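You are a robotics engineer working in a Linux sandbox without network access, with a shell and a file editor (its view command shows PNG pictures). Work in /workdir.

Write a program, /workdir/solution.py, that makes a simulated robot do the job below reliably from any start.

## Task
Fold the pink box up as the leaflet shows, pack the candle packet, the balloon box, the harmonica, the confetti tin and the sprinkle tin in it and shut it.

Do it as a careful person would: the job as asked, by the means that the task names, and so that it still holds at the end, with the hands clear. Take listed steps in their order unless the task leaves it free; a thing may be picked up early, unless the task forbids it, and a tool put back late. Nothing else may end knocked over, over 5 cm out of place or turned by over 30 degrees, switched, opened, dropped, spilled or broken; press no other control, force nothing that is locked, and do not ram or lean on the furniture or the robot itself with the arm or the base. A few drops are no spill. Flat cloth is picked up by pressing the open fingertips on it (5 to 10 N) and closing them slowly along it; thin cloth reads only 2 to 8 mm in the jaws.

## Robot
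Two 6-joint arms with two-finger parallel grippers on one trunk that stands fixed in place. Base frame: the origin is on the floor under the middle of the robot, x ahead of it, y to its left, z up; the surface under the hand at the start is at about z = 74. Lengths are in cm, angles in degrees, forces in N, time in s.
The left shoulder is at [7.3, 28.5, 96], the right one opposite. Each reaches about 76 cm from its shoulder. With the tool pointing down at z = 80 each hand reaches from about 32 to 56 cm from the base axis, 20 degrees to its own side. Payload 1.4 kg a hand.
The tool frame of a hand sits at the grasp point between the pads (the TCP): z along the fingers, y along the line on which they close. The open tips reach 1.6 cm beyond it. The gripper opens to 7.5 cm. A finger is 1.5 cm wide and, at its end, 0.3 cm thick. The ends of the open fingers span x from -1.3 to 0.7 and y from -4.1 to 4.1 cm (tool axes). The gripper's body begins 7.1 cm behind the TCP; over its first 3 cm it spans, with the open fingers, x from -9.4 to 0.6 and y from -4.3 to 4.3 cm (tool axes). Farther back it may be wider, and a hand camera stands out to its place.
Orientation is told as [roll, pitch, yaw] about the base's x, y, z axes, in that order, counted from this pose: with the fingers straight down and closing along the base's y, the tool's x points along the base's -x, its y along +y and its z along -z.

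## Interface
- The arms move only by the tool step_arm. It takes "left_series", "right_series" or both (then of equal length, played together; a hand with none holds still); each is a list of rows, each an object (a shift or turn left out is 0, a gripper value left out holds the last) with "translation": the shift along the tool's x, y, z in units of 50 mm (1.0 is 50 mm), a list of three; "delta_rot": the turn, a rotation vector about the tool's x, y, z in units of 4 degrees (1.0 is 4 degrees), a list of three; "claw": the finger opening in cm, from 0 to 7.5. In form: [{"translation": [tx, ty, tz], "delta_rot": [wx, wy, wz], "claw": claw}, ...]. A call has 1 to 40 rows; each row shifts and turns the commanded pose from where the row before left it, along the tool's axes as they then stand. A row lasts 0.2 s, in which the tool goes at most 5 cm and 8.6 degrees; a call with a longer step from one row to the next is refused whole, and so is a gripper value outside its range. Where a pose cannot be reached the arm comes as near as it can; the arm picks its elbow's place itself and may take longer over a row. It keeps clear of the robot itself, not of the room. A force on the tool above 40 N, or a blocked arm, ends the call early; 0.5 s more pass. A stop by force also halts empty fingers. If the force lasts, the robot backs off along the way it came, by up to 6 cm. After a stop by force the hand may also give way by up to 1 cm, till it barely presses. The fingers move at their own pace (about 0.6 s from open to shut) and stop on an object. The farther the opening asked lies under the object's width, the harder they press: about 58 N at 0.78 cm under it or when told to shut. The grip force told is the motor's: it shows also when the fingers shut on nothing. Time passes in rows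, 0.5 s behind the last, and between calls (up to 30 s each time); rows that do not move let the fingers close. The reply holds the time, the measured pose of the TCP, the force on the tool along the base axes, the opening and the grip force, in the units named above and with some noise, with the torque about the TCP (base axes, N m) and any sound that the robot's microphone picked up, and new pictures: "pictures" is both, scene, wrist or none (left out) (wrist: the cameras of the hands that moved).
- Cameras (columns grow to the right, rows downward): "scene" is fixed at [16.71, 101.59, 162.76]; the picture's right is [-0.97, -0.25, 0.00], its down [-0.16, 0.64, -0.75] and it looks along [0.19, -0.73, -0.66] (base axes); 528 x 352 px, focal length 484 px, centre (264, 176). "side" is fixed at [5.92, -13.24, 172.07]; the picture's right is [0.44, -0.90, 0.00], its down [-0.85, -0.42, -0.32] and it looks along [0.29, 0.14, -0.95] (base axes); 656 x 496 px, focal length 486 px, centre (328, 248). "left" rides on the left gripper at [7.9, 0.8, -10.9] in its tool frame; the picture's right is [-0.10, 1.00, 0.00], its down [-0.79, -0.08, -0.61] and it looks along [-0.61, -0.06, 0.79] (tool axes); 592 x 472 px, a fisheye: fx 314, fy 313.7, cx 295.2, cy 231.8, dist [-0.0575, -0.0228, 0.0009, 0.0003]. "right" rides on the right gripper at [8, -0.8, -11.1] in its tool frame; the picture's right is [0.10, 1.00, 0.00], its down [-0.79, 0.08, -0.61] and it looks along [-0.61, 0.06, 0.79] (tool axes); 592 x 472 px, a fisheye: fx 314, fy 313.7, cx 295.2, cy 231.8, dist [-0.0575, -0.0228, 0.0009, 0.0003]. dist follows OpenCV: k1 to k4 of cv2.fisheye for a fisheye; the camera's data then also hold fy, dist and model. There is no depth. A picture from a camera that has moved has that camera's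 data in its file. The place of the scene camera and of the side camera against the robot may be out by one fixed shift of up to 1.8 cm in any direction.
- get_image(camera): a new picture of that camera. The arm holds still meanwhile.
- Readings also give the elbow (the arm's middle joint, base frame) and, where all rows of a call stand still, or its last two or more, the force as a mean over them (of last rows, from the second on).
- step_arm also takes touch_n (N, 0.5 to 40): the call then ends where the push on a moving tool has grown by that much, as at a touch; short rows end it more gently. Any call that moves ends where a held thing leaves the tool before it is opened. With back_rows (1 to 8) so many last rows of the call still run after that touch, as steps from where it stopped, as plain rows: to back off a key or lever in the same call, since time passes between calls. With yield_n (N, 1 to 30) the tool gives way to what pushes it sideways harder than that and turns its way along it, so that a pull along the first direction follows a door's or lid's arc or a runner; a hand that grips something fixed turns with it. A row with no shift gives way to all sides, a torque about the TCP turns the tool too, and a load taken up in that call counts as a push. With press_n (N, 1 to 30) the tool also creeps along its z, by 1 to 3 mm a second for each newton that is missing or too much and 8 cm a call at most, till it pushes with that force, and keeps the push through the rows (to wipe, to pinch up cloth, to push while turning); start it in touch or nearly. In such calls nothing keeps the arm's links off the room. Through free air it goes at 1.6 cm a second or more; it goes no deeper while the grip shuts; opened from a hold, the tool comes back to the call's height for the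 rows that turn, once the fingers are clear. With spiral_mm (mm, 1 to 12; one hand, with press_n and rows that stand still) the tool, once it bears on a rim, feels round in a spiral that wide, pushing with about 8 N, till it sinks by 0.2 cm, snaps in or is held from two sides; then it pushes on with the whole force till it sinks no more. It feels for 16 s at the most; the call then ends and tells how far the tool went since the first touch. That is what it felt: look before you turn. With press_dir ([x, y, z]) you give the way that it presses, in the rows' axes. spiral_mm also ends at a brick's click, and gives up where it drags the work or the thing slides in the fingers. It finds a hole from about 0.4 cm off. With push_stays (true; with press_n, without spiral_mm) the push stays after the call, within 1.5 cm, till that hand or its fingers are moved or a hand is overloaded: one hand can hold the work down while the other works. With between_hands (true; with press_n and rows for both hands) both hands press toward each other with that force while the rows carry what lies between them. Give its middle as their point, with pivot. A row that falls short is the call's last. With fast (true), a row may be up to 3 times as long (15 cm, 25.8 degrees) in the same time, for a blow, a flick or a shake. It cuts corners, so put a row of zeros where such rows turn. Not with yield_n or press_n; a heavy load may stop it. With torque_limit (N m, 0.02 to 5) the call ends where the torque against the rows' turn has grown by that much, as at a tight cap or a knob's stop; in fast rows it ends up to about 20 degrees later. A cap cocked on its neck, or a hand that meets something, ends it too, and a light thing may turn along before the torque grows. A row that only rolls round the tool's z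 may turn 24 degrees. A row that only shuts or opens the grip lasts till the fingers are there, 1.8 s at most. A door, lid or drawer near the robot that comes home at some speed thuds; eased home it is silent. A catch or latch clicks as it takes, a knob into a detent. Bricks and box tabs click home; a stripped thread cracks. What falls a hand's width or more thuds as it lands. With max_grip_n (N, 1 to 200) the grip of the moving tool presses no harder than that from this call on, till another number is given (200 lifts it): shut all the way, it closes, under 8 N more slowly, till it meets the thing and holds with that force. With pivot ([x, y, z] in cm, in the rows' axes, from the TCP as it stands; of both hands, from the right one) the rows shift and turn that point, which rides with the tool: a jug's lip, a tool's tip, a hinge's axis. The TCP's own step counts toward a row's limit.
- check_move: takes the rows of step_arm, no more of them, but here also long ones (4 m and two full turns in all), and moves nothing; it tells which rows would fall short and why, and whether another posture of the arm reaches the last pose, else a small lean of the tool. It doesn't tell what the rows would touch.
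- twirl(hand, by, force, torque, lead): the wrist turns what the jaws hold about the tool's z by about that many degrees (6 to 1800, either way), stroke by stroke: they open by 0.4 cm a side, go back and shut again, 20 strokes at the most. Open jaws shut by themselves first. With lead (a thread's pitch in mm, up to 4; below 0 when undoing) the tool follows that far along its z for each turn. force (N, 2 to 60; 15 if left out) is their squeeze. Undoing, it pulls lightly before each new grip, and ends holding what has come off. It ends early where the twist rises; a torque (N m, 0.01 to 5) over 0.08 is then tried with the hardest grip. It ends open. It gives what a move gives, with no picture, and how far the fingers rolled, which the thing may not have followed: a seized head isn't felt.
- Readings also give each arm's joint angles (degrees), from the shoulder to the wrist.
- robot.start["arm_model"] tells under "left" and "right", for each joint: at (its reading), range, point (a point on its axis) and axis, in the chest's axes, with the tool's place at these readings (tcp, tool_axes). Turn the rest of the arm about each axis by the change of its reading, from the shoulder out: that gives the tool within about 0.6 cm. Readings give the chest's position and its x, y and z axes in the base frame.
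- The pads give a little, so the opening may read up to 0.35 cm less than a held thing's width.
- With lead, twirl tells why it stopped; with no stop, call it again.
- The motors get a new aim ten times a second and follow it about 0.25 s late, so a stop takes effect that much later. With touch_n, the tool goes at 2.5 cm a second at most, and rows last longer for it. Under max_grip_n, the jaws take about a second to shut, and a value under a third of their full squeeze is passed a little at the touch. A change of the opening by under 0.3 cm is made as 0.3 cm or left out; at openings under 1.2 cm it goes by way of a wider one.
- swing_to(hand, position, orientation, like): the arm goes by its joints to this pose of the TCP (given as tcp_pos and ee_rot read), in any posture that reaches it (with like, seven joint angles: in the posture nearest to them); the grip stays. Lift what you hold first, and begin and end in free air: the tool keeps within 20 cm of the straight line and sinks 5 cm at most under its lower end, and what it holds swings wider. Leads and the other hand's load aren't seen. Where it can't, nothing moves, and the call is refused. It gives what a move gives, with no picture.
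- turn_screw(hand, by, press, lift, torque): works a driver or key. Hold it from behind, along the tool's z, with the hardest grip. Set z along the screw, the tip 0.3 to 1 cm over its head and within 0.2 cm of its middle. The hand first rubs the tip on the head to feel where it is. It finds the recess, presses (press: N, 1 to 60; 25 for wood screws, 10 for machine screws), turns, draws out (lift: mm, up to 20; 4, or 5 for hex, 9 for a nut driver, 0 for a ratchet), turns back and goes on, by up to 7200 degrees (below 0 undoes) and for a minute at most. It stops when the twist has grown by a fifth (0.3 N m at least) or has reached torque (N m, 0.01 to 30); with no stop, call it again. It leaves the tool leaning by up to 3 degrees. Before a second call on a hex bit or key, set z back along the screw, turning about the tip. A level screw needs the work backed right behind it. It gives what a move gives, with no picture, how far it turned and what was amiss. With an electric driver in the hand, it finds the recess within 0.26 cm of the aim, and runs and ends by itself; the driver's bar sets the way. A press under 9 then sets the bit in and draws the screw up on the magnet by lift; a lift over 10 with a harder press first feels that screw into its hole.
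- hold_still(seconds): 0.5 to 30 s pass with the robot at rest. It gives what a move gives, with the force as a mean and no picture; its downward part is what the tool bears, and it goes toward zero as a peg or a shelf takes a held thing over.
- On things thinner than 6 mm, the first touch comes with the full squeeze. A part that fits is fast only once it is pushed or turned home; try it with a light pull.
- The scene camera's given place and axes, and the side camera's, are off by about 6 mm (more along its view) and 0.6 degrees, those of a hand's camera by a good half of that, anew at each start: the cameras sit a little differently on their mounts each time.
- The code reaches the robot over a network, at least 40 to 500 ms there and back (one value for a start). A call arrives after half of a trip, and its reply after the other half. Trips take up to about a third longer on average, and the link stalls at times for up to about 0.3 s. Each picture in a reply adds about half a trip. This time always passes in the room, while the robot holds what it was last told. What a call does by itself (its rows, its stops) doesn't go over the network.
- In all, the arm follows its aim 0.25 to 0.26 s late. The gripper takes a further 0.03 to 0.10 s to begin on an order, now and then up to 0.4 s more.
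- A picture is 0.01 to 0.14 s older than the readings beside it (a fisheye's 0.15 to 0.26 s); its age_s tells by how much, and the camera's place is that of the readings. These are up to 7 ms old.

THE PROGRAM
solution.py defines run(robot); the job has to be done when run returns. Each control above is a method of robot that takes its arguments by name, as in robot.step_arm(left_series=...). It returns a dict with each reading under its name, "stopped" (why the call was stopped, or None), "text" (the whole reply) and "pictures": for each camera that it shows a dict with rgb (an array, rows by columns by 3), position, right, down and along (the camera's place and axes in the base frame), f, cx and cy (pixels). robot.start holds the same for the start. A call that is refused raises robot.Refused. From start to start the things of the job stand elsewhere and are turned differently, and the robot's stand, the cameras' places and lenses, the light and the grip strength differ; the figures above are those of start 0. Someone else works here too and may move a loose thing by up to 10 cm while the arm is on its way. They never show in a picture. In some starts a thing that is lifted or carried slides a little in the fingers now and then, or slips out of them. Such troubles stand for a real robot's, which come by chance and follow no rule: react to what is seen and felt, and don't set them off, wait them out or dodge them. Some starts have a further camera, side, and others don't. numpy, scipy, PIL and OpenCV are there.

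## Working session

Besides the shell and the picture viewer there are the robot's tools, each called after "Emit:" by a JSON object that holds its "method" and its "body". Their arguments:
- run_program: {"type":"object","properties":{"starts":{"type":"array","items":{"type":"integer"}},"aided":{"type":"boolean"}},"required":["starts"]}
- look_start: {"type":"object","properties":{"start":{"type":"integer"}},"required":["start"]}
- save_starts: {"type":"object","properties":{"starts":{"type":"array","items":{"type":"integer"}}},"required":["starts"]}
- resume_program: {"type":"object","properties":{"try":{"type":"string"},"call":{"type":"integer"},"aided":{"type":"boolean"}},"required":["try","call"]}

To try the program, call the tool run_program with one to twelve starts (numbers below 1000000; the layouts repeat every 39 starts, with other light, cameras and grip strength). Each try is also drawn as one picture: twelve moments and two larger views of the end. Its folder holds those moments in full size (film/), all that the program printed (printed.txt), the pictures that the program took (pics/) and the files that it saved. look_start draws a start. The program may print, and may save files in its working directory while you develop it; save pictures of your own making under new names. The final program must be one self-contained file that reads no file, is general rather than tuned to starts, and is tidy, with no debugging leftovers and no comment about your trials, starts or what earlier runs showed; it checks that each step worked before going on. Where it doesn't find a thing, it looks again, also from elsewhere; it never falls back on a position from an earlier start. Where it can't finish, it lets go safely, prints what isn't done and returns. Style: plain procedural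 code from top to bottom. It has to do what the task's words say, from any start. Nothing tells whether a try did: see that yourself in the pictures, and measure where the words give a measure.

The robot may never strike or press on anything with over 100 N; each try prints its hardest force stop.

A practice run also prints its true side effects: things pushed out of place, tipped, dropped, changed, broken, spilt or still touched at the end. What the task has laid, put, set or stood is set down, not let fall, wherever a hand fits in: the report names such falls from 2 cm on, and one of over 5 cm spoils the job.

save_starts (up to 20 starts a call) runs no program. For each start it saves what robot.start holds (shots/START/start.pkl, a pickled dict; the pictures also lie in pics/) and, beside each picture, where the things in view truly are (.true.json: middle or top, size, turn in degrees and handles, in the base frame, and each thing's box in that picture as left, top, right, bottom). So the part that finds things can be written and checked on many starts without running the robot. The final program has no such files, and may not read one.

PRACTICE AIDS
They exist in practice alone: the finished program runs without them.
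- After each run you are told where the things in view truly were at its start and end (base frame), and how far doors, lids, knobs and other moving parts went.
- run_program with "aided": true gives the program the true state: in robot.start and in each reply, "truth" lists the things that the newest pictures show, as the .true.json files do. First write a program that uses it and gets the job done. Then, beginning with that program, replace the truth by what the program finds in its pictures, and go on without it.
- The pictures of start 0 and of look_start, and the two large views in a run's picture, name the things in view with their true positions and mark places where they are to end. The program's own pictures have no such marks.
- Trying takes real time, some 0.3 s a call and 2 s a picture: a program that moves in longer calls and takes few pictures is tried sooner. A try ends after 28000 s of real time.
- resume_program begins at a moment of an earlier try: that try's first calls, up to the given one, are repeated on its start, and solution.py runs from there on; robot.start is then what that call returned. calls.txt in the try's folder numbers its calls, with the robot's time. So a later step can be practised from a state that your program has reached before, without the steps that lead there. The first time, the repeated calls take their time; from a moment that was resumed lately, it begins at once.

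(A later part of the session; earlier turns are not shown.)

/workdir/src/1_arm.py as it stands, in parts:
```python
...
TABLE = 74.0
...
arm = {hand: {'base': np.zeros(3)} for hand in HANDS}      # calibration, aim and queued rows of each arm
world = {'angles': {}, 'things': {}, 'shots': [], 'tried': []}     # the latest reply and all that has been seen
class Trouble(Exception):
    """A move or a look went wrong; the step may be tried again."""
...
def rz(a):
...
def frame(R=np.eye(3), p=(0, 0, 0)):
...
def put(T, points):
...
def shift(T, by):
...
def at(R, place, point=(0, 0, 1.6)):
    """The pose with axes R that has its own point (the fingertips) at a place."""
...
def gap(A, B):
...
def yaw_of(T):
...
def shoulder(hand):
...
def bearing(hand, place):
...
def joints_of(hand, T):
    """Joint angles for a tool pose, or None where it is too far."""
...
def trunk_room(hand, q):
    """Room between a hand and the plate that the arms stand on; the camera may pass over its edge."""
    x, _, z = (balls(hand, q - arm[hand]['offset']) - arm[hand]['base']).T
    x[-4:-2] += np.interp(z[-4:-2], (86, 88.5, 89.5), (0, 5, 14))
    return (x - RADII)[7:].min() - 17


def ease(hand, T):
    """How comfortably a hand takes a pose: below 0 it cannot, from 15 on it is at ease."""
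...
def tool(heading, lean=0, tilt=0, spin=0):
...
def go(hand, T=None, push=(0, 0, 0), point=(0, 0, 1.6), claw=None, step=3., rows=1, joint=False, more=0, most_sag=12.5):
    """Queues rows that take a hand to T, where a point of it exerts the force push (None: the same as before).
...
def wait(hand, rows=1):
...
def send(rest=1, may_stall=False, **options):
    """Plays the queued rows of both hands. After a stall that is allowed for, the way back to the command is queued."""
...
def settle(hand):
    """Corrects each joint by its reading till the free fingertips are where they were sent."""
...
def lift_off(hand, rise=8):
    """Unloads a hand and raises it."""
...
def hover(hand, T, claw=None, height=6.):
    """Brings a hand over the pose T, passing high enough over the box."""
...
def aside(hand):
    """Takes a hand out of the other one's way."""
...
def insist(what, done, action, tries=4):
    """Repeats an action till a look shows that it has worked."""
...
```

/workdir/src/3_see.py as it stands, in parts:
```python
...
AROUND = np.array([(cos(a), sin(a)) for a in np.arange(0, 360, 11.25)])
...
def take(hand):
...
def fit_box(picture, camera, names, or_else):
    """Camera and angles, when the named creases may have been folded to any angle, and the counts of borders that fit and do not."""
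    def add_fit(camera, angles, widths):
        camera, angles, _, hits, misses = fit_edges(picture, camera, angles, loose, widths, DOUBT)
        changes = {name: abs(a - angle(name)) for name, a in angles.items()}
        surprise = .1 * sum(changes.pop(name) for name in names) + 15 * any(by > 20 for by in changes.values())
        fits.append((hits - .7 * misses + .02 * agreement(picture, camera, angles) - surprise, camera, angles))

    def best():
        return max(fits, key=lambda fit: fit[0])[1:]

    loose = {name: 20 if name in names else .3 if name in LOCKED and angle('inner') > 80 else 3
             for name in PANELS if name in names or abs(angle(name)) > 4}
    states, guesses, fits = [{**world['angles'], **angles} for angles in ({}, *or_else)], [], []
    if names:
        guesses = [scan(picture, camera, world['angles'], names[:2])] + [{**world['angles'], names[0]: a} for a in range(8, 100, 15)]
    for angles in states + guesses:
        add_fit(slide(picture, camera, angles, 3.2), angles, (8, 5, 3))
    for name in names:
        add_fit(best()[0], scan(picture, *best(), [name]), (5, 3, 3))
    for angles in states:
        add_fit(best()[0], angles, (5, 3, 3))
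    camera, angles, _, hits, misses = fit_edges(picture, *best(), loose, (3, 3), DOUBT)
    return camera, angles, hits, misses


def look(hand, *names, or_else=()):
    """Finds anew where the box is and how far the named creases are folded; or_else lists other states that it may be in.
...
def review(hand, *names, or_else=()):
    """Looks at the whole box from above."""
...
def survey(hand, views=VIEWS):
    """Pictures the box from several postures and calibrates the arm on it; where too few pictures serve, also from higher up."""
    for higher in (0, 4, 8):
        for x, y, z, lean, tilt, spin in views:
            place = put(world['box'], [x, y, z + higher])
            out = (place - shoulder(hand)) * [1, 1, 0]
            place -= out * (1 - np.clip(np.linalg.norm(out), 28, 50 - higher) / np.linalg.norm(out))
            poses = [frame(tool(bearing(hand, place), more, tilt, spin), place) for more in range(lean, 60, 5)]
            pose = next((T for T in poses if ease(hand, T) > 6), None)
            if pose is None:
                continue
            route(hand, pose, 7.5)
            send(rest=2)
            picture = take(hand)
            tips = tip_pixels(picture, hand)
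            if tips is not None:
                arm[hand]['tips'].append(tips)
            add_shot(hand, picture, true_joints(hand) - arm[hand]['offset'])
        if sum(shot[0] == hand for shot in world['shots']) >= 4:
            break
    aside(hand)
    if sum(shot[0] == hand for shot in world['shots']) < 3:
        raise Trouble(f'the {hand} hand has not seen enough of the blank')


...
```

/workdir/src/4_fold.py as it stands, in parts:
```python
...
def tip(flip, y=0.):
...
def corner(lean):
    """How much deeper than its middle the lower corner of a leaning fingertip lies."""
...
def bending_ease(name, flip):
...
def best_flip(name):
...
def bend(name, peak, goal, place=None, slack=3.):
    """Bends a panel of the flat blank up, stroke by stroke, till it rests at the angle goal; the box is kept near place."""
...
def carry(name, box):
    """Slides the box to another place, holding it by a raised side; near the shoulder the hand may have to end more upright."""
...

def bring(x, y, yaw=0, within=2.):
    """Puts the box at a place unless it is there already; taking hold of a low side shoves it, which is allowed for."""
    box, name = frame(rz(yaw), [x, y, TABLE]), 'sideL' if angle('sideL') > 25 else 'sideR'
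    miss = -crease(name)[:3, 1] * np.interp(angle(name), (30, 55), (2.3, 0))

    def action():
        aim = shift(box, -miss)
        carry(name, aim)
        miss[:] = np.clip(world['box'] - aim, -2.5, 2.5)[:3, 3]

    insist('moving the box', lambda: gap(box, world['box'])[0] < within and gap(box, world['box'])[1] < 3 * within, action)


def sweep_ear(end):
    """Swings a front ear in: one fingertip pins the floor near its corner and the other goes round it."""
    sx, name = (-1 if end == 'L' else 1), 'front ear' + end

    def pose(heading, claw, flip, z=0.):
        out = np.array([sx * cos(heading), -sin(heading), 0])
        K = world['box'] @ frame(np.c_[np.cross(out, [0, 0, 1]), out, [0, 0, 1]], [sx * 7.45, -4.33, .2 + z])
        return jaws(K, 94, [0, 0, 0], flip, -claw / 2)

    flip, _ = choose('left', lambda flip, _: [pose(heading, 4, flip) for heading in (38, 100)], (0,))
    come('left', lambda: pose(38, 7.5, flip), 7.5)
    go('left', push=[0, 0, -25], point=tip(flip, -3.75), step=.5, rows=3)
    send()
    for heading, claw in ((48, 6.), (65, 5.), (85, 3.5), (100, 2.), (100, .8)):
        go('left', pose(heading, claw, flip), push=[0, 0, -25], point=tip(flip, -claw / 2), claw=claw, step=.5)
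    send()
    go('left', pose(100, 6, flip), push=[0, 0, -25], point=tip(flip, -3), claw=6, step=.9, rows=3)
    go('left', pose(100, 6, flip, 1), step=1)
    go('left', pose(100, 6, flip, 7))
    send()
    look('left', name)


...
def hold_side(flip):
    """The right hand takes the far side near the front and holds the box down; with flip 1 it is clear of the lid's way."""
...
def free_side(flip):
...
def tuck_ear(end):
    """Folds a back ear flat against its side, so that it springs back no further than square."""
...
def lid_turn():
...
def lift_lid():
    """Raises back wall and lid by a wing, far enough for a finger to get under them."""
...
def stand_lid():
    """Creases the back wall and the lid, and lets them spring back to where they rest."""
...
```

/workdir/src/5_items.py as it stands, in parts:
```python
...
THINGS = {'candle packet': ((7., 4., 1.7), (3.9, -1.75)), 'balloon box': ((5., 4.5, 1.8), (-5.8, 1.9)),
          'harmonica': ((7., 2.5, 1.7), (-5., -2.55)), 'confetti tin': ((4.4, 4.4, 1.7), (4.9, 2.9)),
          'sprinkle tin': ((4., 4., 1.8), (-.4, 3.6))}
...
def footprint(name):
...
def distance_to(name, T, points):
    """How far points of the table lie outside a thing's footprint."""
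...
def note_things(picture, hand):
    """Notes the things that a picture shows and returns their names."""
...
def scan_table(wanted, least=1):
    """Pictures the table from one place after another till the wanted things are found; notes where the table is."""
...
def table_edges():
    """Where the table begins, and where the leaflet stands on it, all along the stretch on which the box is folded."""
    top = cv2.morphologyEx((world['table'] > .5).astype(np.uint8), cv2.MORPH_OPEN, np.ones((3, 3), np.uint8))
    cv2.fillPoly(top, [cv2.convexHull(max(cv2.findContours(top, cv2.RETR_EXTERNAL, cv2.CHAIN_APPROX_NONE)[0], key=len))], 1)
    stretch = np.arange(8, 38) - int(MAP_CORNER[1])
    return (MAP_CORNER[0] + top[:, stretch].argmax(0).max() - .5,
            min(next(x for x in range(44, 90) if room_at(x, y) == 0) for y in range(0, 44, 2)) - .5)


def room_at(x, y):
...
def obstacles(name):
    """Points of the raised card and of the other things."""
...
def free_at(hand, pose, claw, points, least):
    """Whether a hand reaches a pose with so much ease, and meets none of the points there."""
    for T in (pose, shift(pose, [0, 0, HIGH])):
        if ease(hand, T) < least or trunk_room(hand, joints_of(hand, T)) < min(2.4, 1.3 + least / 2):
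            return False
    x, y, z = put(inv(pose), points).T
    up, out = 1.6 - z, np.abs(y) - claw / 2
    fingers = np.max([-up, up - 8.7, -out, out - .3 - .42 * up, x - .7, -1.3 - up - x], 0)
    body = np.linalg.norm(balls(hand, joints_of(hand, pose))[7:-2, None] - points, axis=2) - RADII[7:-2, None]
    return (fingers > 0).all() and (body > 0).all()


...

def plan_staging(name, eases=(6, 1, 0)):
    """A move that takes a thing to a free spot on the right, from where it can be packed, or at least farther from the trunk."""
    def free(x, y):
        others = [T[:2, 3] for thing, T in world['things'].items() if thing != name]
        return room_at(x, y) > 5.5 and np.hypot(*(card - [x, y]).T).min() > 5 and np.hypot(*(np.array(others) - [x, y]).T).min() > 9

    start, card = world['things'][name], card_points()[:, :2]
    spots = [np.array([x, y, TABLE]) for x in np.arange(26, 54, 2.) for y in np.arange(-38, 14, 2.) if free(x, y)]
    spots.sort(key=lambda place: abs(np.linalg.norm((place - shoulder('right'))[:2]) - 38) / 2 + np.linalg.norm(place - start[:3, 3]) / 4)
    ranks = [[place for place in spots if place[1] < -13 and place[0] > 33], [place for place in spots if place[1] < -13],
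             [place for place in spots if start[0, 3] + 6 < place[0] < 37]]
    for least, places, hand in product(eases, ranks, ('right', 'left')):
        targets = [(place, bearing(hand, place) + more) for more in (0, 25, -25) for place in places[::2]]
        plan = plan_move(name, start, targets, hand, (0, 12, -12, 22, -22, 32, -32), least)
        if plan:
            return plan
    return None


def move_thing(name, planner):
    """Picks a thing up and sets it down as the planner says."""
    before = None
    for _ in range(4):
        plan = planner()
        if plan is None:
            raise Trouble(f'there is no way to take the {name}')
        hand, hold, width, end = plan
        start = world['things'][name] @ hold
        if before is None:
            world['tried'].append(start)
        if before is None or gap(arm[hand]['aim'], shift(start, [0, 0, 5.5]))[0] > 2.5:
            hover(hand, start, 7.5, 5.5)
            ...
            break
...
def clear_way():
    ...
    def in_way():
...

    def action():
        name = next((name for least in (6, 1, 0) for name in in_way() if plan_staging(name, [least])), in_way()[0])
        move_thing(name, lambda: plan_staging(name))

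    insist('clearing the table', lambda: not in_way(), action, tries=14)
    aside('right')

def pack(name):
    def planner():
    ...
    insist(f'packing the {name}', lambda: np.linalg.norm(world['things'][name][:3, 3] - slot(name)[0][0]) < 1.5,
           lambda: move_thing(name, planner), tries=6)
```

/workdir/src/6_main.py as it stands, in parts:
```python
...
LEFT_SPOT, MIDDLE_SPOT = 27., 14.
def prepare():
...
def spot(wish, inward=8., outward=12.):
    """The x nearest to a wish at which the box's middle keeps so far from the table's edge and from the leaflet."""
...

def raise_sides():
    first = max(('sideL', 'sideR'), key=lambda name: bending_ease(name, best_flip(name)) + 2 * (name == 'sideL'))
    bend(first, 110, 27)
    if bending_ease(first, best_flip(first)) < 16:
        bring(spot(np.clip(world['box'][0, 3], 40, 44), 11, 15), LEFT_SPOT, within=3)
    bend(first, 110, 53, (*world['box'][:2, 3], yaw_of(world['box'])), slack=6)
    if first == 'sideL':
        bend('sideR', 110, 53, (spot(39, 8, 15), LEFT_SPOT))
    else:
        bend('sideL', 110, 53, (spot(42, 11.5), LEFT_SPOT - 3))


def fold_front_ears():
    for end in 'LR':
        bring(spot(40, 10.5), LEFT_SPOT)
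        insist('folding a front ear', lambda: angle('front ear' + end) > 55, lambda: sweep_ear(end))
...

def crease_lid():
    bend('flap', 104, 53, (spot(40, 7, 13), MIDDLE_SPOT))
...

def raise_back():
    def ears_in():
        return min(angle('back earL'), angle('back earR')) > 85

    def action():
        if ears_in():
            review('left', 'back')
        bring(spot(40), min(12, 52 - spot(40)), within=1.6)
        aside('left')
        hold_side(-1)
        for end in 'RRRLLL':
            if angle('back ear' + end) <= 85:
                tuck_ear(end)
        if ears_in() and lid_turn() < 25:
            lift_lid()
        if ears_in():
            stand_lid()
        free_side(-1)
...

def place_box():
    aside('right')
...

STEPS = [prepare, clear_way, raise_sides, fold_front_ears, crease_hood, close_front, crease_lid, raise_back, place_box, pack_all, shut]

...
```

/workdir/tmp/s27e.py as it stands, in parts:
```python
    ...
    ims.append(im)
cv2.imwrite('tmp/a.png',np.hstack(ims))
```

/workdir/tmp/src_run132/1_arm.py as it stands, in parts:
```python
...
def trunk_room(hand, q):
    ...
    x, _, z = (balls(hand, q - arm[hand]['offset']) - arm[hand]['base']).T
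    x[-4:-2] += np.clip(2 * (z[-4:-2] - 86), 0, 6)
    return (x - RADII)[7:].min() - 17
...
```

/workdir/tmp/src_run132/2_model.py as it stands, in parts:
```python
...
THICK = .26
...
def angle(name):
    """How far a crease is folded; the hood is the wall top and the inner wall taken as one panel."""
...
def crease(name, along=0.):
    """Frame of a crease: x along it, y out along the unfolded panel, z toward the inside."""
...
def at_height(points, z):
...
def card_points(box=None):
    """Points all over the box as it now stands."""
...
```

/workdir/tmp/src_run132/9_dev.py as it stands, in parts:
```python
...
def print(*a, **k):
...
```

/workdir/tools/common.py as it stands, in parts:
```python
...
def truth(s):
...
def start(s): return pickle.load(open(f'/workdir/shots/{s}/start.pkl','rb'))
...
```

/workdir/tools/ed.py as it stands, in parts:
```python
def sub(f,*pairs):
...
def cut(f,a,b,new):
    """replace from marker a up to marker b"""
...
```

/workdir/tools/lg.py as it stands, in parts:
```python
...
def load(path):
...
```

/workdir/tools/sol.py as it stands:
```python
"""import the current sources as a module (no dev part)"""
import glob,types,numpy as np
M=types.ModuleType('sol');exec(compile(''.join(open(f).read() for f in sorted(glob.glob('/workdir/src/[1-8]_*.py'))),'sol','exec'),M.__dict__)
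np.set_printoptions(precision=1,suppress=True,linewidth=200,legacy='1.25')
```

```bash
cd /workdir && cat src/9_dev.py | sed -n 1,174p; cat tools/build.py
```

```text
# ================================================================ DEV ONLY
import pickle, os, time, traceback
np.set_printoptions(precision=1, suppress=True, linewidth=200, legacy='1.25')
NAME = {'sideL': 'left side', 'sideR': 'right side', 'front earL': 'left front ear', 'front earR': 'right front ear', 'back earL': 'left back ear',
        'back earR': 'right back ear', 'front': 'front wall', 'top': 'wall top', 'inner': 'inner wall', 'back': 'back wall', 'lid': 'lid',
        'flap': 'lid flap', 'wingL': 'left lid wing', 'wingR': 'right lid wing'}
SHORT = {n: n.replace('front ear', 'fe').replace('back ear', 'be').replace('side', 's').replace('wing', 'w').replace('front', 'fr').replace('inner', 'in') for n in NAME}


class Rec:
    def __init__(s, r):
        s.angles = {}; s.r, s.start, s.Refused, s.n, s.f, s.truth = r, r.start, r.Refused, 0, open('log.pkl', 'wb'), r.start.get('truth')

    def note(s, *what):
        pickle.dump(what, s.f); s.f.flush()

    def __getattr__(s, name):
        def call(**k):
            rep = getattr(s.r, name)(**k); s.n += 1
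            s.truth = rep.get('truth') or s.truth
            s.angles.update(true_angles())
            s.note('call', s.n, name, k, {a: b for a, b in rep.items() if a != 'pictures'})
            if rep.get('heard'): log(f"<{rep['heard']}>")
            if rep.get('stopped'): log(f"<STOP {s.n} {rep['stopped'][:70]}>")
            return rep
        return call


def log(*a):
    print(*a, end=' ', file=LOG, flush=True)


def truth():
    return {t['name'].replace('pink box ', ''): t for t in robot.truth or []}


def true_box():
    b = truth().get('pink box')
    return b and frame(rz(b['yaw']), [*b['centre'][:2], TABLE])


def true_angles():
    t = truth()
    return {n: t[m]['now'] for n, m in NAME.items() if m in t}


def snap(kind, hand, names, picture, **more):
    robot.note(kind, robot.n, hand, names, dict(eye=eye(hand), tool=where(hand), box=world['box'].copy(), angles=dict(world['angles']), claw=opening(hand),
               other=where(other(hand)), other_claw=opening(other(hand)), gauge=world.get('gauge'), truth=robot.truth, lens=arm[hand]['lens'], step=world.get('step'), **more))


def true_look(hand, *names, **k):
    send()
    picture = take(hand); snap('look', hand, names, picture)
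    if true_box() is not None:
        world['box'] = world['gauge'] @ true_box()
    world['angles'].update(robot.angles)
    names = [k for m in names for k in (('top',) if m == 'hood' else (m,))]; b = truth().get('pink box')
    log(f"[{robot.n}", *[f"{SHORT[k]}={true_angles()[k]:.0f}" if k in true_angles() else SHORT[k] + '?' for k in names],
        '?' if not b else '@%.0f,%.0f/%.0f' % (*b['centre'][:2], b['yaw']) + (f" tilt{b['tilt']}" if b['tilt'] > 1 else '') + ']')


_fit_box = fit_box
def fit_box(*a):
    r = _fit_box(*a); world['quality'] = r[2], r[3]; return r


_look, _take = look, take
def take(hand):
    picture = _take(hand)
    if 'looking' in world: snap('look', hand, world['looking'][0], picture, real=1, or_else=world['looking'][1])
    return picture


def look(hand, *names, or_else=()):
    world['looking'] = names, or_else; send(); n = robot.n
    try: picture = _look(hand, *names, or_else=or_else)
    except Trouble: log('[LOST', *world['quality'], ']'); raise
    finally: del world['looking']
    world.setdefault('gauge', np.eye(4)); t = true_angles(); B = true_box(); names = [('top' if m == 'hood' else m) for m in names]; o = []
    for k in PANELS:
        off = k in t and abs(t[k] - angle(k)) > (3 if k in names else 9)
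        if k in names or off: o.append(f'{SHORT[k]}={angle(k):.0f}' + (f'({t[k]:.0f})' if off else ''))
    e = 0 if B is None else np.linalg.norm((world['gauge'] @ B - world['box'])[:2, 3]); h, m = world['quality']
    place = '@%.0f,%.0f/%.0f' % (*world['box'][:2, 3], yaw_of(world['box']))
    o += [place] * (place != world.get('told')) + ['e%.1f' % e] * int(e > .55) + [f'q{h}/{m}'] * int(h < 2 * m) + ['again'] * (robot.n > n + 1); world['told'] = place
    if o: log(f'[{robot.n}', ' '.join(o) + ']')
    return picture


def true_find_blank():
    world['box'] = true_box(); world['places'] = [world['box']]
    x = world['box'][0, 3]; world['lane'] = float(max(min(x + 3, 40), 37, x - 10.5))


_calibrate = calibrate
def calibrate():
    _calibrate()
    if true_box() is not None: world['gauge'] = world['box'] @ inv(true_box())
    log('c')


_note_things = note_things
def note_things(picture, hand):
    snap('things', hand, (), picture) if 'box' in world else None
    before = dict(world['things']); r = _note_things(picture, hand); t = truth()
    if world['step'] != 'prepare':
        log('(' + ' '.join(f"{n[:3]}" + ('' if n not in t else '%.1f' % np.linalg.norm(world['things'][n][:2, 3] - put(world.get('gauge', np.eye(4)), t[n]['centre'])[:2])) for n in r) + ')')
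    return r


WATCHING = []
def traced(fn):
    def wrap(*a, **k):
        log(fn.__name__ + ('' if not a or not isinstance(a[0], str) else '(' + a[0] + ')'))
        on = fn.__name__ in WATCH
        if not DRY and not any(arm[h]['rows'] for h in HANDS) and fn.__name__ not in ('swing', 'recover'): save(f'{robot.n}_{fn.__name__}')
        if on: WATCHING.append(fn.__name__)
        try: r = fn(*a, **k)
        finally:
            if on: WATCHING.pop()
        if isinstance(r, float): log(f'>{r:.0f}')
        return r
    wrap.__name__ = fn.__name__
    return wrap


_send = send
def send(*a, **k):
    hands = [h for h in HANDS if arm[h]['rows']]
    if not (WATCHING and hands) or DRY: return _send(*a, **k)
    _send(*a, **k); h = hands[0]; robot.get_image(camera=SPY or h); t = true_angles(); b = truth().get('pink box'); n = world['now']
    B = world['gauge'] @ true_box() if b else world['box']
    log(f"\n  <{robot.n}", *[f"{SHORT[k]}={t[k]:.0f}" for k in SHOW if k in t], '' if not b else '@%.1f,%.1f/%.0f t%d' % (*b['centre'][:2], b['yaw'], b['tilt']),
        h[0], put(inv(B) @ where(h), [0, 0, 1.6]), 'F', -np.round(B[:3, :3].T @ n[h + '_contact_force']), 'w%.1f>' % n[h + '_grip_width'])


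for _n in 'shut_lid prise stroke carry sweep_ear anchor crease_front hold_front stand_near_side stand_far_side regrip_front lid_is_shut roll_hood squeeze_front catch_tabs press_home hold_side free_side tuck_ear lift_lid stand_lid push_lid recover swing move_thing scan_table hook_front'.split():
    if _n in globals(): globals()[_n] = traced(globals()[_n])


def save(name):
    pickle.dump((arm, {**world, 'now': {k: v for k, v in world['now'].items() if k != 'pictures'}}, robot.n), open(name + '.ck', 'wb'))


def restore(path):
    a, w, robot.n = pickle.load(open('/workdir/runs/' + path + '.ck', 'rb'))
    arm.update(a); world.update(w)
    for h in HANDS: arm[h].setdefault('base', np.zeros(3))
    if 'table' in world and 'near' not in world: world['near'], world['far'] = table_edges()
    if 'left_tcp_pos' in robot.start: world['now'] = robot.start


def run(the_robot):
    global robot, LOG
    LOG = open('trace.txt', 'w'); robot = Rec(the_robot); steps = STEPS
    names = [s.__name__ for s in STEPS]
    if RESUME:
        restore(RESUME); tag = RESUME.split('/')[1]
        steps = STEPS[names.index(tag) + 1:] if tag in names else ([first] if 'first' in globals() else []) + STEPS[names.index(world['step']) + ('first' in globals()):]
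    try:
        for step in steps:
            world['step'] = step.__name__; log(f'\n{step.__name__.upper()} {robot.n}:'); step(); send(); save(step.__name__)
            if step.__name__ == UNTIL: break
        print('end', robot.n, {SHORT[k]: round(v) for k, v in world['angles'].items()})
    except (Trouble, Unfinished) as why:
        log('\nFAILED', why, [f.name for f in traceback.extract_tb(why.__traceback__)][1:]); print('FAILED in', world['step'], robot.n, str(why)[:100])
        if not DRY: recover()
DRY = False
_print = print
def print(*a, **k):
    (_print if 'file' in k or a[0] == 'end' or a[0] == 'FAILED in' else lambda *a: log('{', str(a[0])[:90], '}'))(*a, **k)
"""build.py [final] [resume=RUN/STEP] [until=STEP] [true=look,find_blank] [extra=file]"""
import sys,glob
o=dict(a.split('=') if '=' in a else (a,1) for a in sys.argv[1:])
s=''.join(open(f).read() for f in sorted(glob.glob('/workdir/src/[1-8]_*.py')))
if 'final' not in o:
    s+=open('/workdir/src/9_dev.py').read()+f"RESUME={o.get('resume')!r};UNTIL={o.get('until')!r};WATCH={o.get('watch','').split(',')!r};SPY={o.get('spy')!r};SHOW={o.get('show','front,top,inner,sideL,sideR').replace('_',' ').split(',')!r}\n"
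    for n in filter(None,o.get('true','').split(',')): s+=f'{n}=true_{n}\n'
    if 'extra' in o: s+=open(o['extra']).read()
open('/workdir/solution.py','w').write(s)
```

```bash
cd /workdir && export OMP_NUM_THREADS=1 OPENBLAS_NUM_THREADS=1 && cat > tmp/t20.py <<'E'
import sys,glob,pickle,time;sys.path.insert(0,'/workdir/tools')
from sol import *
import common
ck={}
for f in sorted(glob.glob('runs/1[23]?_*/prepare.ck')): ck[int(f.split('start')[1].split('/')[0])%39]=f
for s in range(39):
    if s not in ck: print(s,'-');continue
    a,w,n=pickle.load(open(ck[s],'rb'));M.arm.update(a);M.world.update(w);W=M.world
    if 'near' not in w: W['near'],W['far']=M.table_edges()
    e=lambda: [round(M.bending_ease(n,M.best_flip(n))) for n in ('sideL','sideR')]
    b=W['box'];e0=e();yaw=M.yaw_of(b)
    W['box']=M.frame(b[:3,:3],[M.spot(41,11,15),24,74]);e1=e();P=M.card_points()
    print(s,b[:2,3],round(yaw),'edges',W['near'],W['far'],'ease',e0,'->',e1,'maxx',round(P[:,0].max()),'room',round(min(M.room_at(*p[:2]) for p in P if p[0]>35),1))
E
python tmp/t20.py; python - <<'E'
import sys;sys.path.insert(0,'tools')
import common
for s in (30,23):
    t=common.truth(s);print(s,{k:([round(x,1) for x in v['centre'][:2]],round(v['yaw'])) for k,v in t.items() if 'centre' in v and 'yaw' in v and (k=='pink box' or 'pink' not in k)})
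E
```

```text
0 [39.  12.3] -16 edges 18.5 61.5 ease [18, 18] -> [18, 18] maxx 58 room 10.5
1 [54.3 20.1] 21 edges 23.5 73.5 ease [15, -96] -> [18, 18] maxx 57 room 11.2
2 -
3 [45.5 26.1] 29 edges 19.5 63.5 ease [18, 3] -> [18, 18] maxx 57 room 8.8
4 [44.4 20.5] -10 edges 23.5 67.5 ease [18, 18] -> [18, 18] maxx 57 room 11.2
5 [33.3 11. ] 23 edges 18.5 59.5 ease [10, 18] -> [18, 18] maxx 57 room 3.1
6 [46.6 12.6] 3 edges 33.5 76.5 ease [16, -96] -> [18, 18] maxx 58 room 2.2
7 [39.3 15.7] -24 edges 23.5 64.5 ease [18, 18] -> [18, 18] maxx 61 room 7.2
8 -
9 [42.9 14.2] 13 edges 23.5 63.5 ease [18, 18] -> [18, 18] maxx 56 room 9.9
10 [41.6 27.7] -36 edges 23.5 70.5 ease [18, 18] -> [18, 18] maxx 63 room 12.1
11 [52.4 17.2] 11 edges 28.5 77.5 ease [15, -96] -> [18, 18] maxx 56 room 7.0
12 [40.6 16.4] 10 edges 23.5 57.5 ease [18, 18] -> [18, 18] maxx 56 room 2.7
13 [35.4 23. ] 31 edges 20.5 62.5 ease [18, 18] -> [18, 18] maxx 57 room 5.6
14 [49.2 18. ] -3 edges 18.5 63.5 ease [17, -96] -> [18, 18] maxx 55 room 10.8
15 [41.6 34.5] 9 edges 18.5 56.5 ease [18, 18] -> [18, 18] maxx 56 room 3.6
16 [39.3 19.4] 14 edges 23.5 64.5 ease [18, 18] -> [18, 18] maxx 56 room 9.2
17 [46.  14.9] 26 edges 23.5 64.5 ease [18, -10] -> [18, 18] maxx 57 room 10.1
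18 [39.1 25.2] 3 edges 23.5 67.5 ease [18, 18] -> [18, 18] maxx 55 room 11.1
19 [49.8 16.6] -7 edges 18.5 68.5 ease [16, -96] -> [18, 18] maxx 56 room 11.4
20 [37.  20.4] 32 edges 17.5 58.5 ease [18, 18] -> [18, 18] maxx 57 room 2.5
21 [50.2 30.9] -2 edges 23.5 68.5 ease [16, -96] -> [18, 18] maxx 55 room 11.1
22 [40.5 13.5] 6 edges 18.5 60.5 ease [18, 18] -> [18, 18] maxx 55 room 8.8
23 [33.2  9.9] -7 edges 16.5 52.5 ease [-3, 18] -> [18, 18] maxx 52 room 1.8
24 [42.9 28.1] -33 edges 23.5 62.5 ease [18, 18] -> [18, 18] maxx 63 room 1.8
25 [43.1 27.7] -11 edges 24.5 66.5 ease [18, 18] -> [18, 18] maxx 57 room 11.0
26 [50.7 25. ] 16 edges 28.5 64.5 ease [15, -96] -> [18, 18] maxx 56 room 7.1
27 [52.3  7.8] -30 edges 23.5 71.5 ease [15, -96] -> [18, 18] maxx 62 room 11.8
28 [36.1 16. ] -14 edges 17.5 57.5 ease [18, 18] -> [18, 18] maxx 58 room 4.2
29 [38.6  8. ] 23 edges 19.5 54.5 ease [18, 18] -> [18, 18] maxx 55 room 3.6
30 [35.5 21.6] 19 edges 44.5 52.5 ease [18, 18] -> [15, -96] maxx 71 room 0.0
31 [53.1 26.2] -36 edges 28.5 74.5 ease [15, -96] -> [18, 18] maxx 63 room 7.0
32 -
33 [46.   4.4] -6 edges 33.5 69.5 ease [15, -96] -> [18, 18] maxx 59 room 2.0
34 [48.1 20.4] 14 edges 28.5 64.5 ease [17, 4] -> [18, 18] maxx 56 room 7.0
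35 [40.8  4.6] 14 edges 23.5 69.5 ease [18, -13] -> [18, 18] maxx 56 room 11.1
36 [39.2 13. ] -30 edges 23.5 58.5 ease [18, 18] -> [18, 18] maxx 62 room 5.9
37 [50.4 17.9] -9 edges 28.5 74.5 ease [16, -96] -> [18, 18] maxx 56 room 6.0
38 [46.8 13.2] 0 edges 28.5 74.5 ease [17, -4] -> [18, 18] maxx 55 room 7.0
30 {'pink box': ([35.7, 21.6], 19), 'candle packet': ([39.2, -20.7], -4), 'balloon box': ([30.2, -2.6], 147), 'harmonica': ([21.0, -3.6], 83), 'confetti tin': ([42.2, 0.7], 103), 'sprinkle tin': ([18.4, 11.1], -108)}
23 {'pink box': ([33.2, 10.0], -7), 'candle packet': ([20.9, -24.7], 101), 'balloon box': ([46.6, -20.2], -77), 'harmonica': ([38.8, -23.8], -105), 'confetti tin': ([36.5, -13.9], -20), 'sprinkle tin': ([28.9, -16.5], -125)}
```

```bash
cd /workdir && export OMP_NUM_THREADS=1 OPENBLAS_NUM_THREADS=1 && cat > tmp/t21.py <<'E'
import sys,glob,pickle,time;sys.path.insert(0,'/workdir/tools')
from sol import *
import cv2
ims=[]
for f in sorted(glob.glob('runs/1[23]?_*/prepare.ck')):
    s=int(f.split('start')[1].split('/')[0])
    if s%39 not in (30,23): continue
    a,w,n=pickle.load(open(f,'rb'));M.arm.update(a);M.world.update(w);W=M.world
    print(f,M.table_edges())
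    im=np.dstack([(W['table']>.5)*120,(W['table']>.5)*200,(W['room']>0)*120]).astype(np.uint8)
    im=cv2.resize(im,None,fx=4,fy=4,interpolation=cv2.INTER_NEAREST)
    for P in [M.card_points()]+[M.put(T,M.at_height(M.footprint(k),0)) for k,T in W['things'].items()]:
        for p in P: cv2.circle(im,tuple(np.round((p[:2]-M.MAP_CORNER+.5)[::-1]*4).astype(int).tolist()),1,(255,255,255),-1)
    ims.append(im[::-1,::-1])
ims=ims[-4:]
cv2.imwrite('tmp/a.png',np.vstack([np.hstack(ims[:2]),np.hstack(ims[2:4])]))
E
python tmp/t21.py
```

```text
runs/123_start62/prepare.ck (16.5, 52.5)
runs/129_start101/prepare.ck (16.5, 52.5)
runs/133_start69/prepare.ck (45.5, 52.5)
runs/139_start108/prepare.ck (45.5, 52.5)
runs/139_start147/prepare.ck (44.5, 52.5)
```

View /workdir/tmp/a.png

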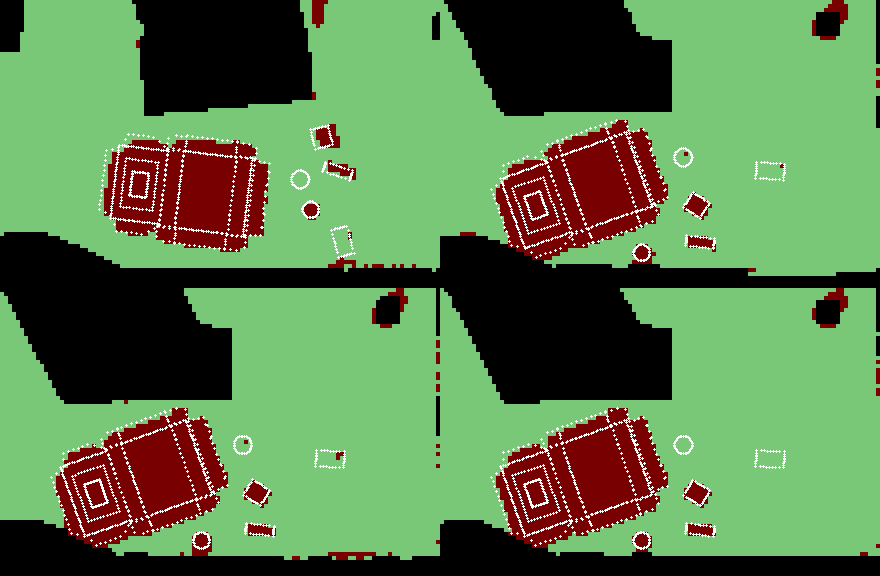

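```bash
cd /workdir && export OMP_NUM_THREADS=1 OPENBLAS_NUM_THREADS=1 && cp -r src tmp/src_run139 && cat > tmp/e1.py <<'E'
import sys;sys.path.insert(0,'tools')
from ed import *
sub('1_arm.py',"x[-4:-2] += np.interp(z[-4:-2], (86, 88.5, 89.5), (0, 5, 14))","x[-4:-2] += np.clip(2 * (z[-4:-2] - 86), 0, 6)")
sub('3_see.py',"    for angles in states:\n        add_fit(best()[0], angles","    for angles in 2 * states:\n        add_fit(best()[0], angles",
 "pose = next((T for T in poses if ease(hand, T) > 6), None)","pose = next((T for T in poses if ease(hand, T) > 6 and joints_of(hand, T)[2] > 46), None)")
cut('4_fold.py','def bring(','def sweep_ear','''def drag_box(by):
    """Slides the box along by its floor."""
    plan = plan_drag(None, put(world['box'], [-3, 0, THICK]), 1.1 * by, ['left'])
    if plan is None:
        raise Trouble('there is no way to slide the box')
    drag(*plan, 15)
    world['box'] = shift(world['box'], by)
    look('left')


def bring(x, y, yaw=0, within=2.):
    """Puts the box at a place unless it is there already; it is turned only when it has a raised side to be held by."""
    box, name, miss = frame(rz(yaw), [x, y, TABLE]), 'sideL' if angle('sideL') > 45 else 'sideR', np.zeros(3)

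    def done():
        distance, turned = gap(box, world['box'])
        return distance < within and (turned < 3 * within or angle(name) <= 45)

    def action():
        side, aim = crease(name)[:3, 3], shift(box, -miss)
        at_hand = angle(name) > 45 and side[0] > 25 and np.linalg.norm((side - shoulder('left'))[:2]) < 48
        if at_hand or gap(box, world['box'])[0] < within:
            carry(name, aim)
            miss[:] = np.clip(world['box'] - aim, -2.5, 2.5)[:3, 3]
        else:
            drag_box((box - world['box'])[:3, 3])

    insist('moving the box', done, action, tries=5)


''')
sub('5_items.py',"top = cv2.morphologyEx((world['table'] > .5).astype(np.uint8), cv2.MORPH_OPEN, np.ones((3, 3), np.uint8))",
 "top = cv2.morphologyEx((world['room'] > 0).astype(np.uint8), cv2.MORPH_OPEN, np.ones((3, 3), np.uint8))",
 "< min(2.4, 1.3 + least / 2):","< 2.4:",
 "def plan_staging(name, eases=(6, 1, 0)):","def plan_staging(name, eases=(6, 1)):",
 "from where it can be packed, or at least farther from the trunk.","from where it can be packed; or None.",
 "np.arange(-38, 14, 2.) if free(x, y)]","np.arange(-38, -13, 2.) if free(x, y)]",
 """    ranks = [[place for place in spots if place[1] < -13 and place[0] > 33], [place for place in spots if place[1] < -13],
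             [place for place in spots if start[0, 3] + 6 < place[0] < 37]]
    for least, places, hand in product(eases, ranks, ('right', 'left')):""",
 """    for least, places, hand in product(eases, ([place for place in spots if place[0] > 33], spots), ('right', 'left')):""",
 '''def move_thing(name, planner):
    """Picks a thing up and sets it down as the planner says."""''','''def plan_drag(name, place, by, hands):
    """A hand and its pose for pressing on a place of a thing (None: of the box) and sliding it by so much, with that shift; or None."""
    points = obstacles(name)
    ways = product(hands, (20, 10, 0, 30, 40, 47, -15, -28), range(-90, 91, 30), (0, 20, -20))
    for hand, lean, more, tilt in sorted(ways, key=lambda way: abs(way[1] - 20) + abs(way[2]) / 3 + abs(way[3])):
        pose = at(tool(bearing(hand, place) + more, lean, tilt), place + [0, 0, corner(lean)], tip(1))
        if free_at(hand, pose, 0, points, 5) and free_at(hand, shift(pose, by), 0, points if name else points[:0], 5):
            return hand, pose, by
    return None


def drag(hand, pose, by, force):
    """Presses the shut fingertips down and slides them on, with what lies under them."""
    down = np.array([0, 0, -force])
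    hover(hand, pose, 0, 4)
    go(hand, shift(pose, [0, 0, 1]))
    settle(hand)
    go(hand, pose, step=.6)
    go(hand, push=down, rows=4)
    go(hand, shift(pose, by), push=down + .3 * force * by / np.linalg.norm(by), step=1)
    go(hand, push=down, rows=2)
    send()
    lift_off(hand, 5.5)
    go(hand, claw=7.5, rows=3)
    wait(hand, 2)
    send()


def plan_pull(name):
    """A drag that takes a thing along a free path toward the middle of the table; or None."""
    T, points = world['things'][name], np.r_[card_points(), obstacles(name)][:, :2]
    inward = np.array([38, -10, TABLE]) - T[:3, 3]
    for by in sorted(6 * at_height(AROUND, 0), key=lambda by: -by @ inward)[:12]:
        if room_at(*(T[:3, 3] + by)[:2]) > 4 and min(distance_to(name, shift(T, s * by), points).min() for s in (.3, .6, 1)) > 1:
            plan = plan_drag(name, put(T, [0, 0, THINGS[name][0][2]]), by, ['right', 'left'])
            if plan:
                return plan
    return None


def pull_thing(name):
    """Drags a thing that the jaws cannot take where it lies."""
    plan = plan_pull(name)
    if plan is None:
        raise Trouble(f'there is no way to take the {name}')
    hand, _, by = plan
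    drag(*plan, 9)
    world['things'][name] = shift(world['things'][name], by)
    if name not in note_things(take(hand), hand):
        scan_table([name])
    aside(hand)


def move_thing(name, planner):
    """Picks a thing up and sets it down as the planner says; without a plan it is dragged to a better place."""''',
 """        if plan is None:
            raise Trouble(f'there is no way to take the {name}')
        hand, hold, width, end = plan""","""        if plan is None:
            pull_thing(name)
            return
        hand, hold, width, end = plan""",
 """        name = next((name for least in (6, 1, 0) for name in in_way() if plan_staging(name, [least])), in_way()[0])
""","""        planners = (lambda name: plan_staging(name, [6]), lambda name: plan_staging(name, [1]), plan_pull)
        name = next((name for planner in planners for name in in_way() if planner(name)), in_way()[0])
""","action, tries=14)","action, tries=16)","planner), tries=6)","planner), tries=7)")
cut('6_main.py','def raise_sides','def fold_front_ears','''def raise_sides():
    def ease_of(name):
        return bending_ease(name, best_flip(name))

    if max(ease_of('sideL'), ease_of('sideR')) < 17.9:
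        bring(spot(41, 13, 15), LEFT_SPOT - 3, within=3)
    first = 'sideL' if ease_of('sideL') + 2 > ease_of('sideR') else 'sideR'
    bend(first, 110, 53, (*world['box'][:2, 3], yaw_of(world['box'])), slack=6)
    if first == 'sideL':
        bend('sideR', 110, 53, (spot(39, 8, 15), LEFT_SPOT))
    else:
        bend('sideL', 110, 53, (spot(42, 11.5), LEFT_SPOT - 3))


''')
sub('6_main.py','def crease_lid():','''def take_box():
    """Puts the box where both hands reach it, and holds it down with the right one."""
    bring(spot(40), min(12, 52 - spot(40)), within=1.6)
    aside('left')
    hold_side(-1)


def fold_back_ears():
    def action():
        take_box()
        for end in 'RRRLLL':
            if angle('back ear' + end) <= 85:
                tuck_ear(end)
        free_side(-1)
        aside('right')

    insist('folding the back ears', lambda: min(angle('back earL'), angle('back earR')) > 85, action)


def crease_lid():''')
cut('6_main.py','def raise_back','def place_box','''def raise_back():
    def done():
        if lid_turn() <= 33:
            review('left', 'back')
        return angle('back') > 33

    def action():
        take_box()
        if lid_turn() < 25:
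            lift_lid()
        stand_lid()
        free_side(-1)

    insist('raising the back wall', done, action)


''')
sub('6_main.py',"close_front, crease_lid, raise_back, place_box, pack_all, shut]","close_front, fold_back_ears, crease_lid,\n         raise_back, place_box, pack_all, shut]")
sub('9_dev.py',"'shut_lid prise","'drag_box pull_thing shut_lid prise")
E
python tmp/e1.py && python tools/build.py final && python tools/flake.py | grep -v "unused local"; sed -i "s/if 'near' not in w: W/W/; s/M.spot(41,11,15)/M.spot(41,13,15)/" tmp/t20.py; python tmp/t20.py | cut -c1-90 | awk '{printf "%s | ", $0; if (NR%2==0) print ""}'; echo; grep -A3 CREASE_LID runs/139_start378/trace.txt | cut -c1-1500; cat tools/v.sh dev/str0.py
```

```text
unused globals ['run']
long []
0 [39.  12.3] -16 edges 18.5 61.5 ease [18, 18] -> [18, 18] maxx 58 room 10.5 | 1 [54.3 20.1] 21 edges 23.5 73.5 ease [15, -96] -> [18, 18] maxx 57 room 11.2 | 
2 - | 3 [45.5 26.1] 29 edges 18.5 63.5 ease [18, 3] -> [18, 18] maxx 57 room 8.8 | 
4 [44.4 20.5] -10 edges 23.5 67.5 ease [18, 18] -> [18, 18] maxx 57 room 11.2 | 5 [33.3 11. ] 23 edges 16.5 59.5 ease [10, 18] -> [18, 18] maxx 57 room 3.1 | 
6 [46.6 12.6] 3 edges 32.5 76.5 ease [16, -96] -> [18, 16] maxx 59 room 2.0 | 7 [39.3 15.7] -24 edges 20.5 64.5 ease [18, 18] -> [18, 18] maxx 61 room 7.2 | 
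8 - | 9 [42.9 14.2] 13 edges 23.5 63.5 ease [18, 18] -> [18, 18] maxx 56 room 9.9 | 
10 [41.6 27.7] -36 edges 23.5 70.5 ease [18, 18] -> [18, 18] maxx 63 room 12.1 | 11 [52.4 17.2] 11 edges 28.5 77.5 ease [15, -96] -> [18, 18] maxx 56 room 7.0 | 
12 [40.6 16.4] 10 edges 23.5 57.5 ease [18, 18] -> [18, 18] maxx 56 room 2.7 | 13 [35.4 23. ] 31 edges 13.5 62.5 ease [18, 18] -> [18, 18] maxx 57 room 5.6 | 
14 [49.2 18. ] -3 edges 18.5 63.5 ease [17, -96] -> [18, 18] maxx 55 room 10.8 | 15 [41.6 34.5] 9 edges 18.5 56.5 ease [18, 18] -> [18, 18] maxx 56 room 3.6 | 
16 [39.3 19.4] 14 edges 22.5 64.5 ease [18, 18] -> [18, 18] maxx 56 room 9.2 | 17 [46.  14.9] 26 edges 23.5 64.5 ease [18, -10] -> [18, 18] maxx 57 room 10.1 | 
18 [39.1 25.2] 3 edges 23.5 67.5 ease [18, 18] -> [18, 18] maxx 55 room 11.1 | 19 [49.8 16.6] -7 edges 18.5 68.5 ease [16, -96] -> [18, 18] maxx 56 room 11.4 | 
20 [37.  20.4] 32 edges 15.5 58.5 ease [18, 18] -> [18, 18] maxx 57 room 2.5 | 21 [50.2 30.9] -2 edges 23.5 68.5 ease [16, -96] -> [18, 18] maxx 55 room 11.1 | 
22 [40.5 13.5] 6 edges 18.5 60.5 ease [18, 18] -> [18, 18] maxx 55 room 8.8 | 23 [33.2  9.9] -7 edges 16.5 52.5 ease [-3, 18] -> [18, 18] maxx 52 room 1.8 | 
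24 [42.9 28.1] -33 edges 23.5 62.5 ease [18, 18] -> [18, 18] maxx 63 room 1.8 | 25 [43.1 27.7] -11 edges 24.5 66.5 ease [18, 18] -> [18, 18] maxx 57 room 11.0 | 
26 [50.7 25. ] 16 edges 28.5 64.5 ease [15, -96] -> [18, 18] maxx 57 room 7.0 | 27 [52.3  7.8] -30 edges 23.5 71.5 ease [15, -96] -> [18, 18] maxx 62 room 11.8 | 
28 [36.1 16. ] -14 edges 16.5 57.5 ease [18, 18] -> [18, 18] maxx 58 room 4.2 | 29 [38.6  8. ] 23 edges 19.5 54.5 ease [18, 18] -> [18, 18] maxx 55 room 3.6 | 
30 [35.5 21.6] 19 edges 16.5 52.5 ease [18, 18] -> [18, 18] maxx 53 room 0.8 | 31 [53.1 26.2] -36 edges 28.5 74.5 ease [15, -96] -> [18, 18] maxx 64 room 7.2 | 
32 - | 33 [46.   4.4] -6 edges 32.5 69.5 ease [15, -96] -> [18, 18] maxx 60 room 2.1 | 
34 [48.1 20.4] 14 edges 28.5 64.5 ease [17, 4] -> [18, 18] maxx 57 room 7.0 | 35 [40.8  4.6] 14 edges 23.5 69.5 ease [18, -13] -> [18, 18] maxx 56 room 11.1 | 
36 [39.2 13. ] -30 edges 23.5 58.5 ease [18, 18] -> [18, 18] maxx 62 room 5.9 | 37 [50.4 17.9] -9 edges 28.5 74.5 ease [16, -96] -> [18, 18] maxx 57 room 6.0 | 
38 [46.8 13.2] 0 edges 28.5 74.5 ease [17, -4] -> [18, 18] maxx 55 room 6.3 | 
CREASE_LID 306: [308 @42,15/3 e0.7] [310 flap=1 e0.7] prise(flap) [319 flap=8 e0.6] stroke(flap) >44 [322 flap=14 e0.6] stroke(flap) >56 [325 flap=21 e0.6] stroke(flap) >105 [328 flap=42 @42,14/3 e0.6] stroke(flap) >106 [331 flap=58 e0.6] carry(sideL) [336 sL=87 @40,14/1] [338 @40,14/0] [340 wR=4(0)] prise(wingR) [347 wR=10 @40,14/1] stroke(wingR) >49 [350 wR=17] stroke(wingR) >59 [353 wR=21 @39,14/2] stroke(wingR) >114 [356 wR=33 @36,13/7] carry(sideL) [358 @35,13/7] [361 sL=90 @39,14/1] [363 @40,14/1] [365 wR=33] stroke(wingR) >115 [368 wR=57 @38,14/1] stroke(wingR) >161 [371 wR=93 @38,14/2] carry(sideL) [373 @37,14/2] [376 sL=90 @42,14/1] [378 e0.7] [380 wL=1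 e0.7] prise(wingL) [388 wL=7 e0.7] stroke(wingL) >42 [391 wL=10 e0.6] stroke(wingL) >48 [394 wL=9 e0.7] stroke(wingL) >47 [397 wL=10 e0.7] stroke(wingL) >49 [400 wL=11 e0.7] stroke(wingL) >50 [403 wL=12 e0.6] stroke(wingL) >53 [406 wL=12 e0.7] stroke(wingL) >53 [409 wL=12 e0.7] stroke(wingL) >53 [412 wL=13 e0.7] stroke(wingL) >55 [415 wL=13 e0.6] stroke(wingL) >55 [418 wL=13 @41,15/1 e0.7] stroke(wingL) >55 [421 wL=13 e0.6] stroke(wingL) >54 [424 wL=13 e0.7] stroke(wingL) >55 [427 wL=13 e0.7] stroke(wingL) >55 [430 wL=14 @41,15/2 e0.6] stroke(wingL) >56 [433 wL=14 e0.7] stroke(wingL) >56 [436 wL=15 e0.6] stroke(wingL) >57 [439 wL=15 e0.6] stroke(wingL) >57 [442 wL=14 e0.7] stroke(wingL) >56 [445 wL=15 e0.7] stroke(wingL) >57 [448 wL=14 e0.6] stroke(wingL) >56 [451 wL=15 @41,15/3 e0.7] stroke(wingL) >57 [454 wL=14 e0.7
FAILED folding the wingL ['crease_lid', 'bend', 'insist'] recover 
# v.sh CK NAME "kwargs" [count]
python - "$2" "$3" "${4:-2}" <<'F'
import sys
open('/workdir/dev/str.py','w').write(open('/workdir/dev/str0.py').read()+f'''
def first():
    for _ in range({sys.argv[3]}):
        if angle({sys.argv[1]!r}) < 50: trial({sys.argv[1]!r}, {sys.argv[2]})
''')
F
python tools/build.py resume=$1 until=first extra=dev/str.py
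def stroke(name, flip, peak, LEAD=.25, SPAN=50, PULL=4, MORE=0, SPLIT=False, PRE=.45, SAG=12.5, DEEP=3.):
    """Bends a raised panel further: the inner fingertip pins the card while the outer pad carries the edge round.

    The pad keeps the same spot on the edge all the way, since it would jam in sliding. Returns the angle aimed at.
    """
    K, width, start = crease(name), WIDTH[name], angle(name)
    steep = start > 55 and peak > 115
    over = .9 if steep else width * sin(start)
    lead = LEAD if 18 < start and not steep else 0
    depth = 5.2 if steep else min(6.8 - width * cos(start), 3.5 if width < 3.5 else DEEP)
    force = pin_force(name) + MORE

    def touch(a):
        c = over - lead * min(1, (a - start) / SPAN)
        _, y, z = polar(width, a) + [0, depth - .3, -.27]
        rise = 90 + atan(z, y) - np.degrees(np.arcsin(min(c / np.hypot(y, z), 1)))
        if a < rise:
            return rise, np.sqrt(max(y * y + z * z - c * c, 0)) - .15
        _, y, z = polar(width - c, a) + [0, depth - .3, 0]
        return 90 + atan(z, y), np.hypot(y, z) - .15

    top = start
    while top < (peak if start > 18 or name == 'hood' else start + min(42, 28 + start)):
        rise, claw = touch(top + 1)
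        if rise > 125 or ease('left', jaws(K, rise, [0, -depth, 0], flip, -claw / 2)) < 0:
            break
        top += 1
    wide = min(7.5, width * cos(start) + depth + .7 + steep)
    pin(K, flip, 88, wide, depth, z=1.5, step=2)
    pin(K, flip, 88, wide, depth, step=.5)
    pin(K, flip, 88, wide, depth, force=force, step=.5, rows=6)
    send()
    if steep:
        pin(K, flip, touch(start)[0], wide, depth, force=force)
    else:
        pin(K, flip, 88, depth - PRE + width * cos(start), depth, force=force, pull=3, step=.5, rows=2)
    if SPLIT: tell(name, start)
    for a in np.linspace(start, top, max(3, int((top - start) / 15)) + 1)[1:]:
        load = np.interp(a, (90, 135), (force, 17)) if peak > 115 else force
        pin(K, flip, *touch(a), depth, force=load, pull=np.interp(a, (100, 160), (PULL, 0)),
            most_sag=15.5 if 'wing' in name else SAG)
        if SPLIT: tell(name, a)
    if top > 150:
        claw = touch(180)[1]
        for rise, z in ((90, .2), (87, .1), (86.5, .05)):
            go('left', jaws(K, rise, [0, -depth, z], flip, -claw / 2), push=[0, 0, -20], point=tip(flip), claw=claw, step=.9, rows=2)
    for a in np.arange(top, 95, -22)[1:]:
        pin(K, flip, *touch(a), depth, force=load)
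    pin(K, flip, touch(min(top, 110))[0], 7.5, depth, force=load, rows=4)
    pin(K, flip, 90, 7.5, depth, z=1.5, step=1)
    pin(K, flip, 90, 7.5, depth, z=2.5, step=2)
    send()
    return top



def tell(name, a):
    send(rest=0); t=true_angles(); b=truth().get('pink box'); n=world['now']; B=world['gauge'] @ true_box()
    log(f"\n  a{a:.0f} {t.get(name,0):.0f} @%.1f,%.1f" % tuple(b['centre'][:2]), put(inv(B) @ where('left'), tip(FLIP, -opening('left')/2)), 'F', -np.round(n['left_contact_force']), 'w%.1f g%.0f' % (opening('left'), n['left_grasp_force']), 'lack', lack('left'))

def trial(name, **k):
    global FLIP
    FLIP = flip = best_flip(name); log('\n', k, 'flip', flip)
    def ready(): return jaws(crease(name), 90, [0, -2.4, 2.5], flip, -3.75)
    try:
        if gap(arm['left']['aim'], ready())[0] > 3.5:
            come('left', ready, 7.5, height=4); send(); look('left', name)
        stroke(name, flip, 110, **k); look('left', name)
    except Trouble as why:
        recover()
```

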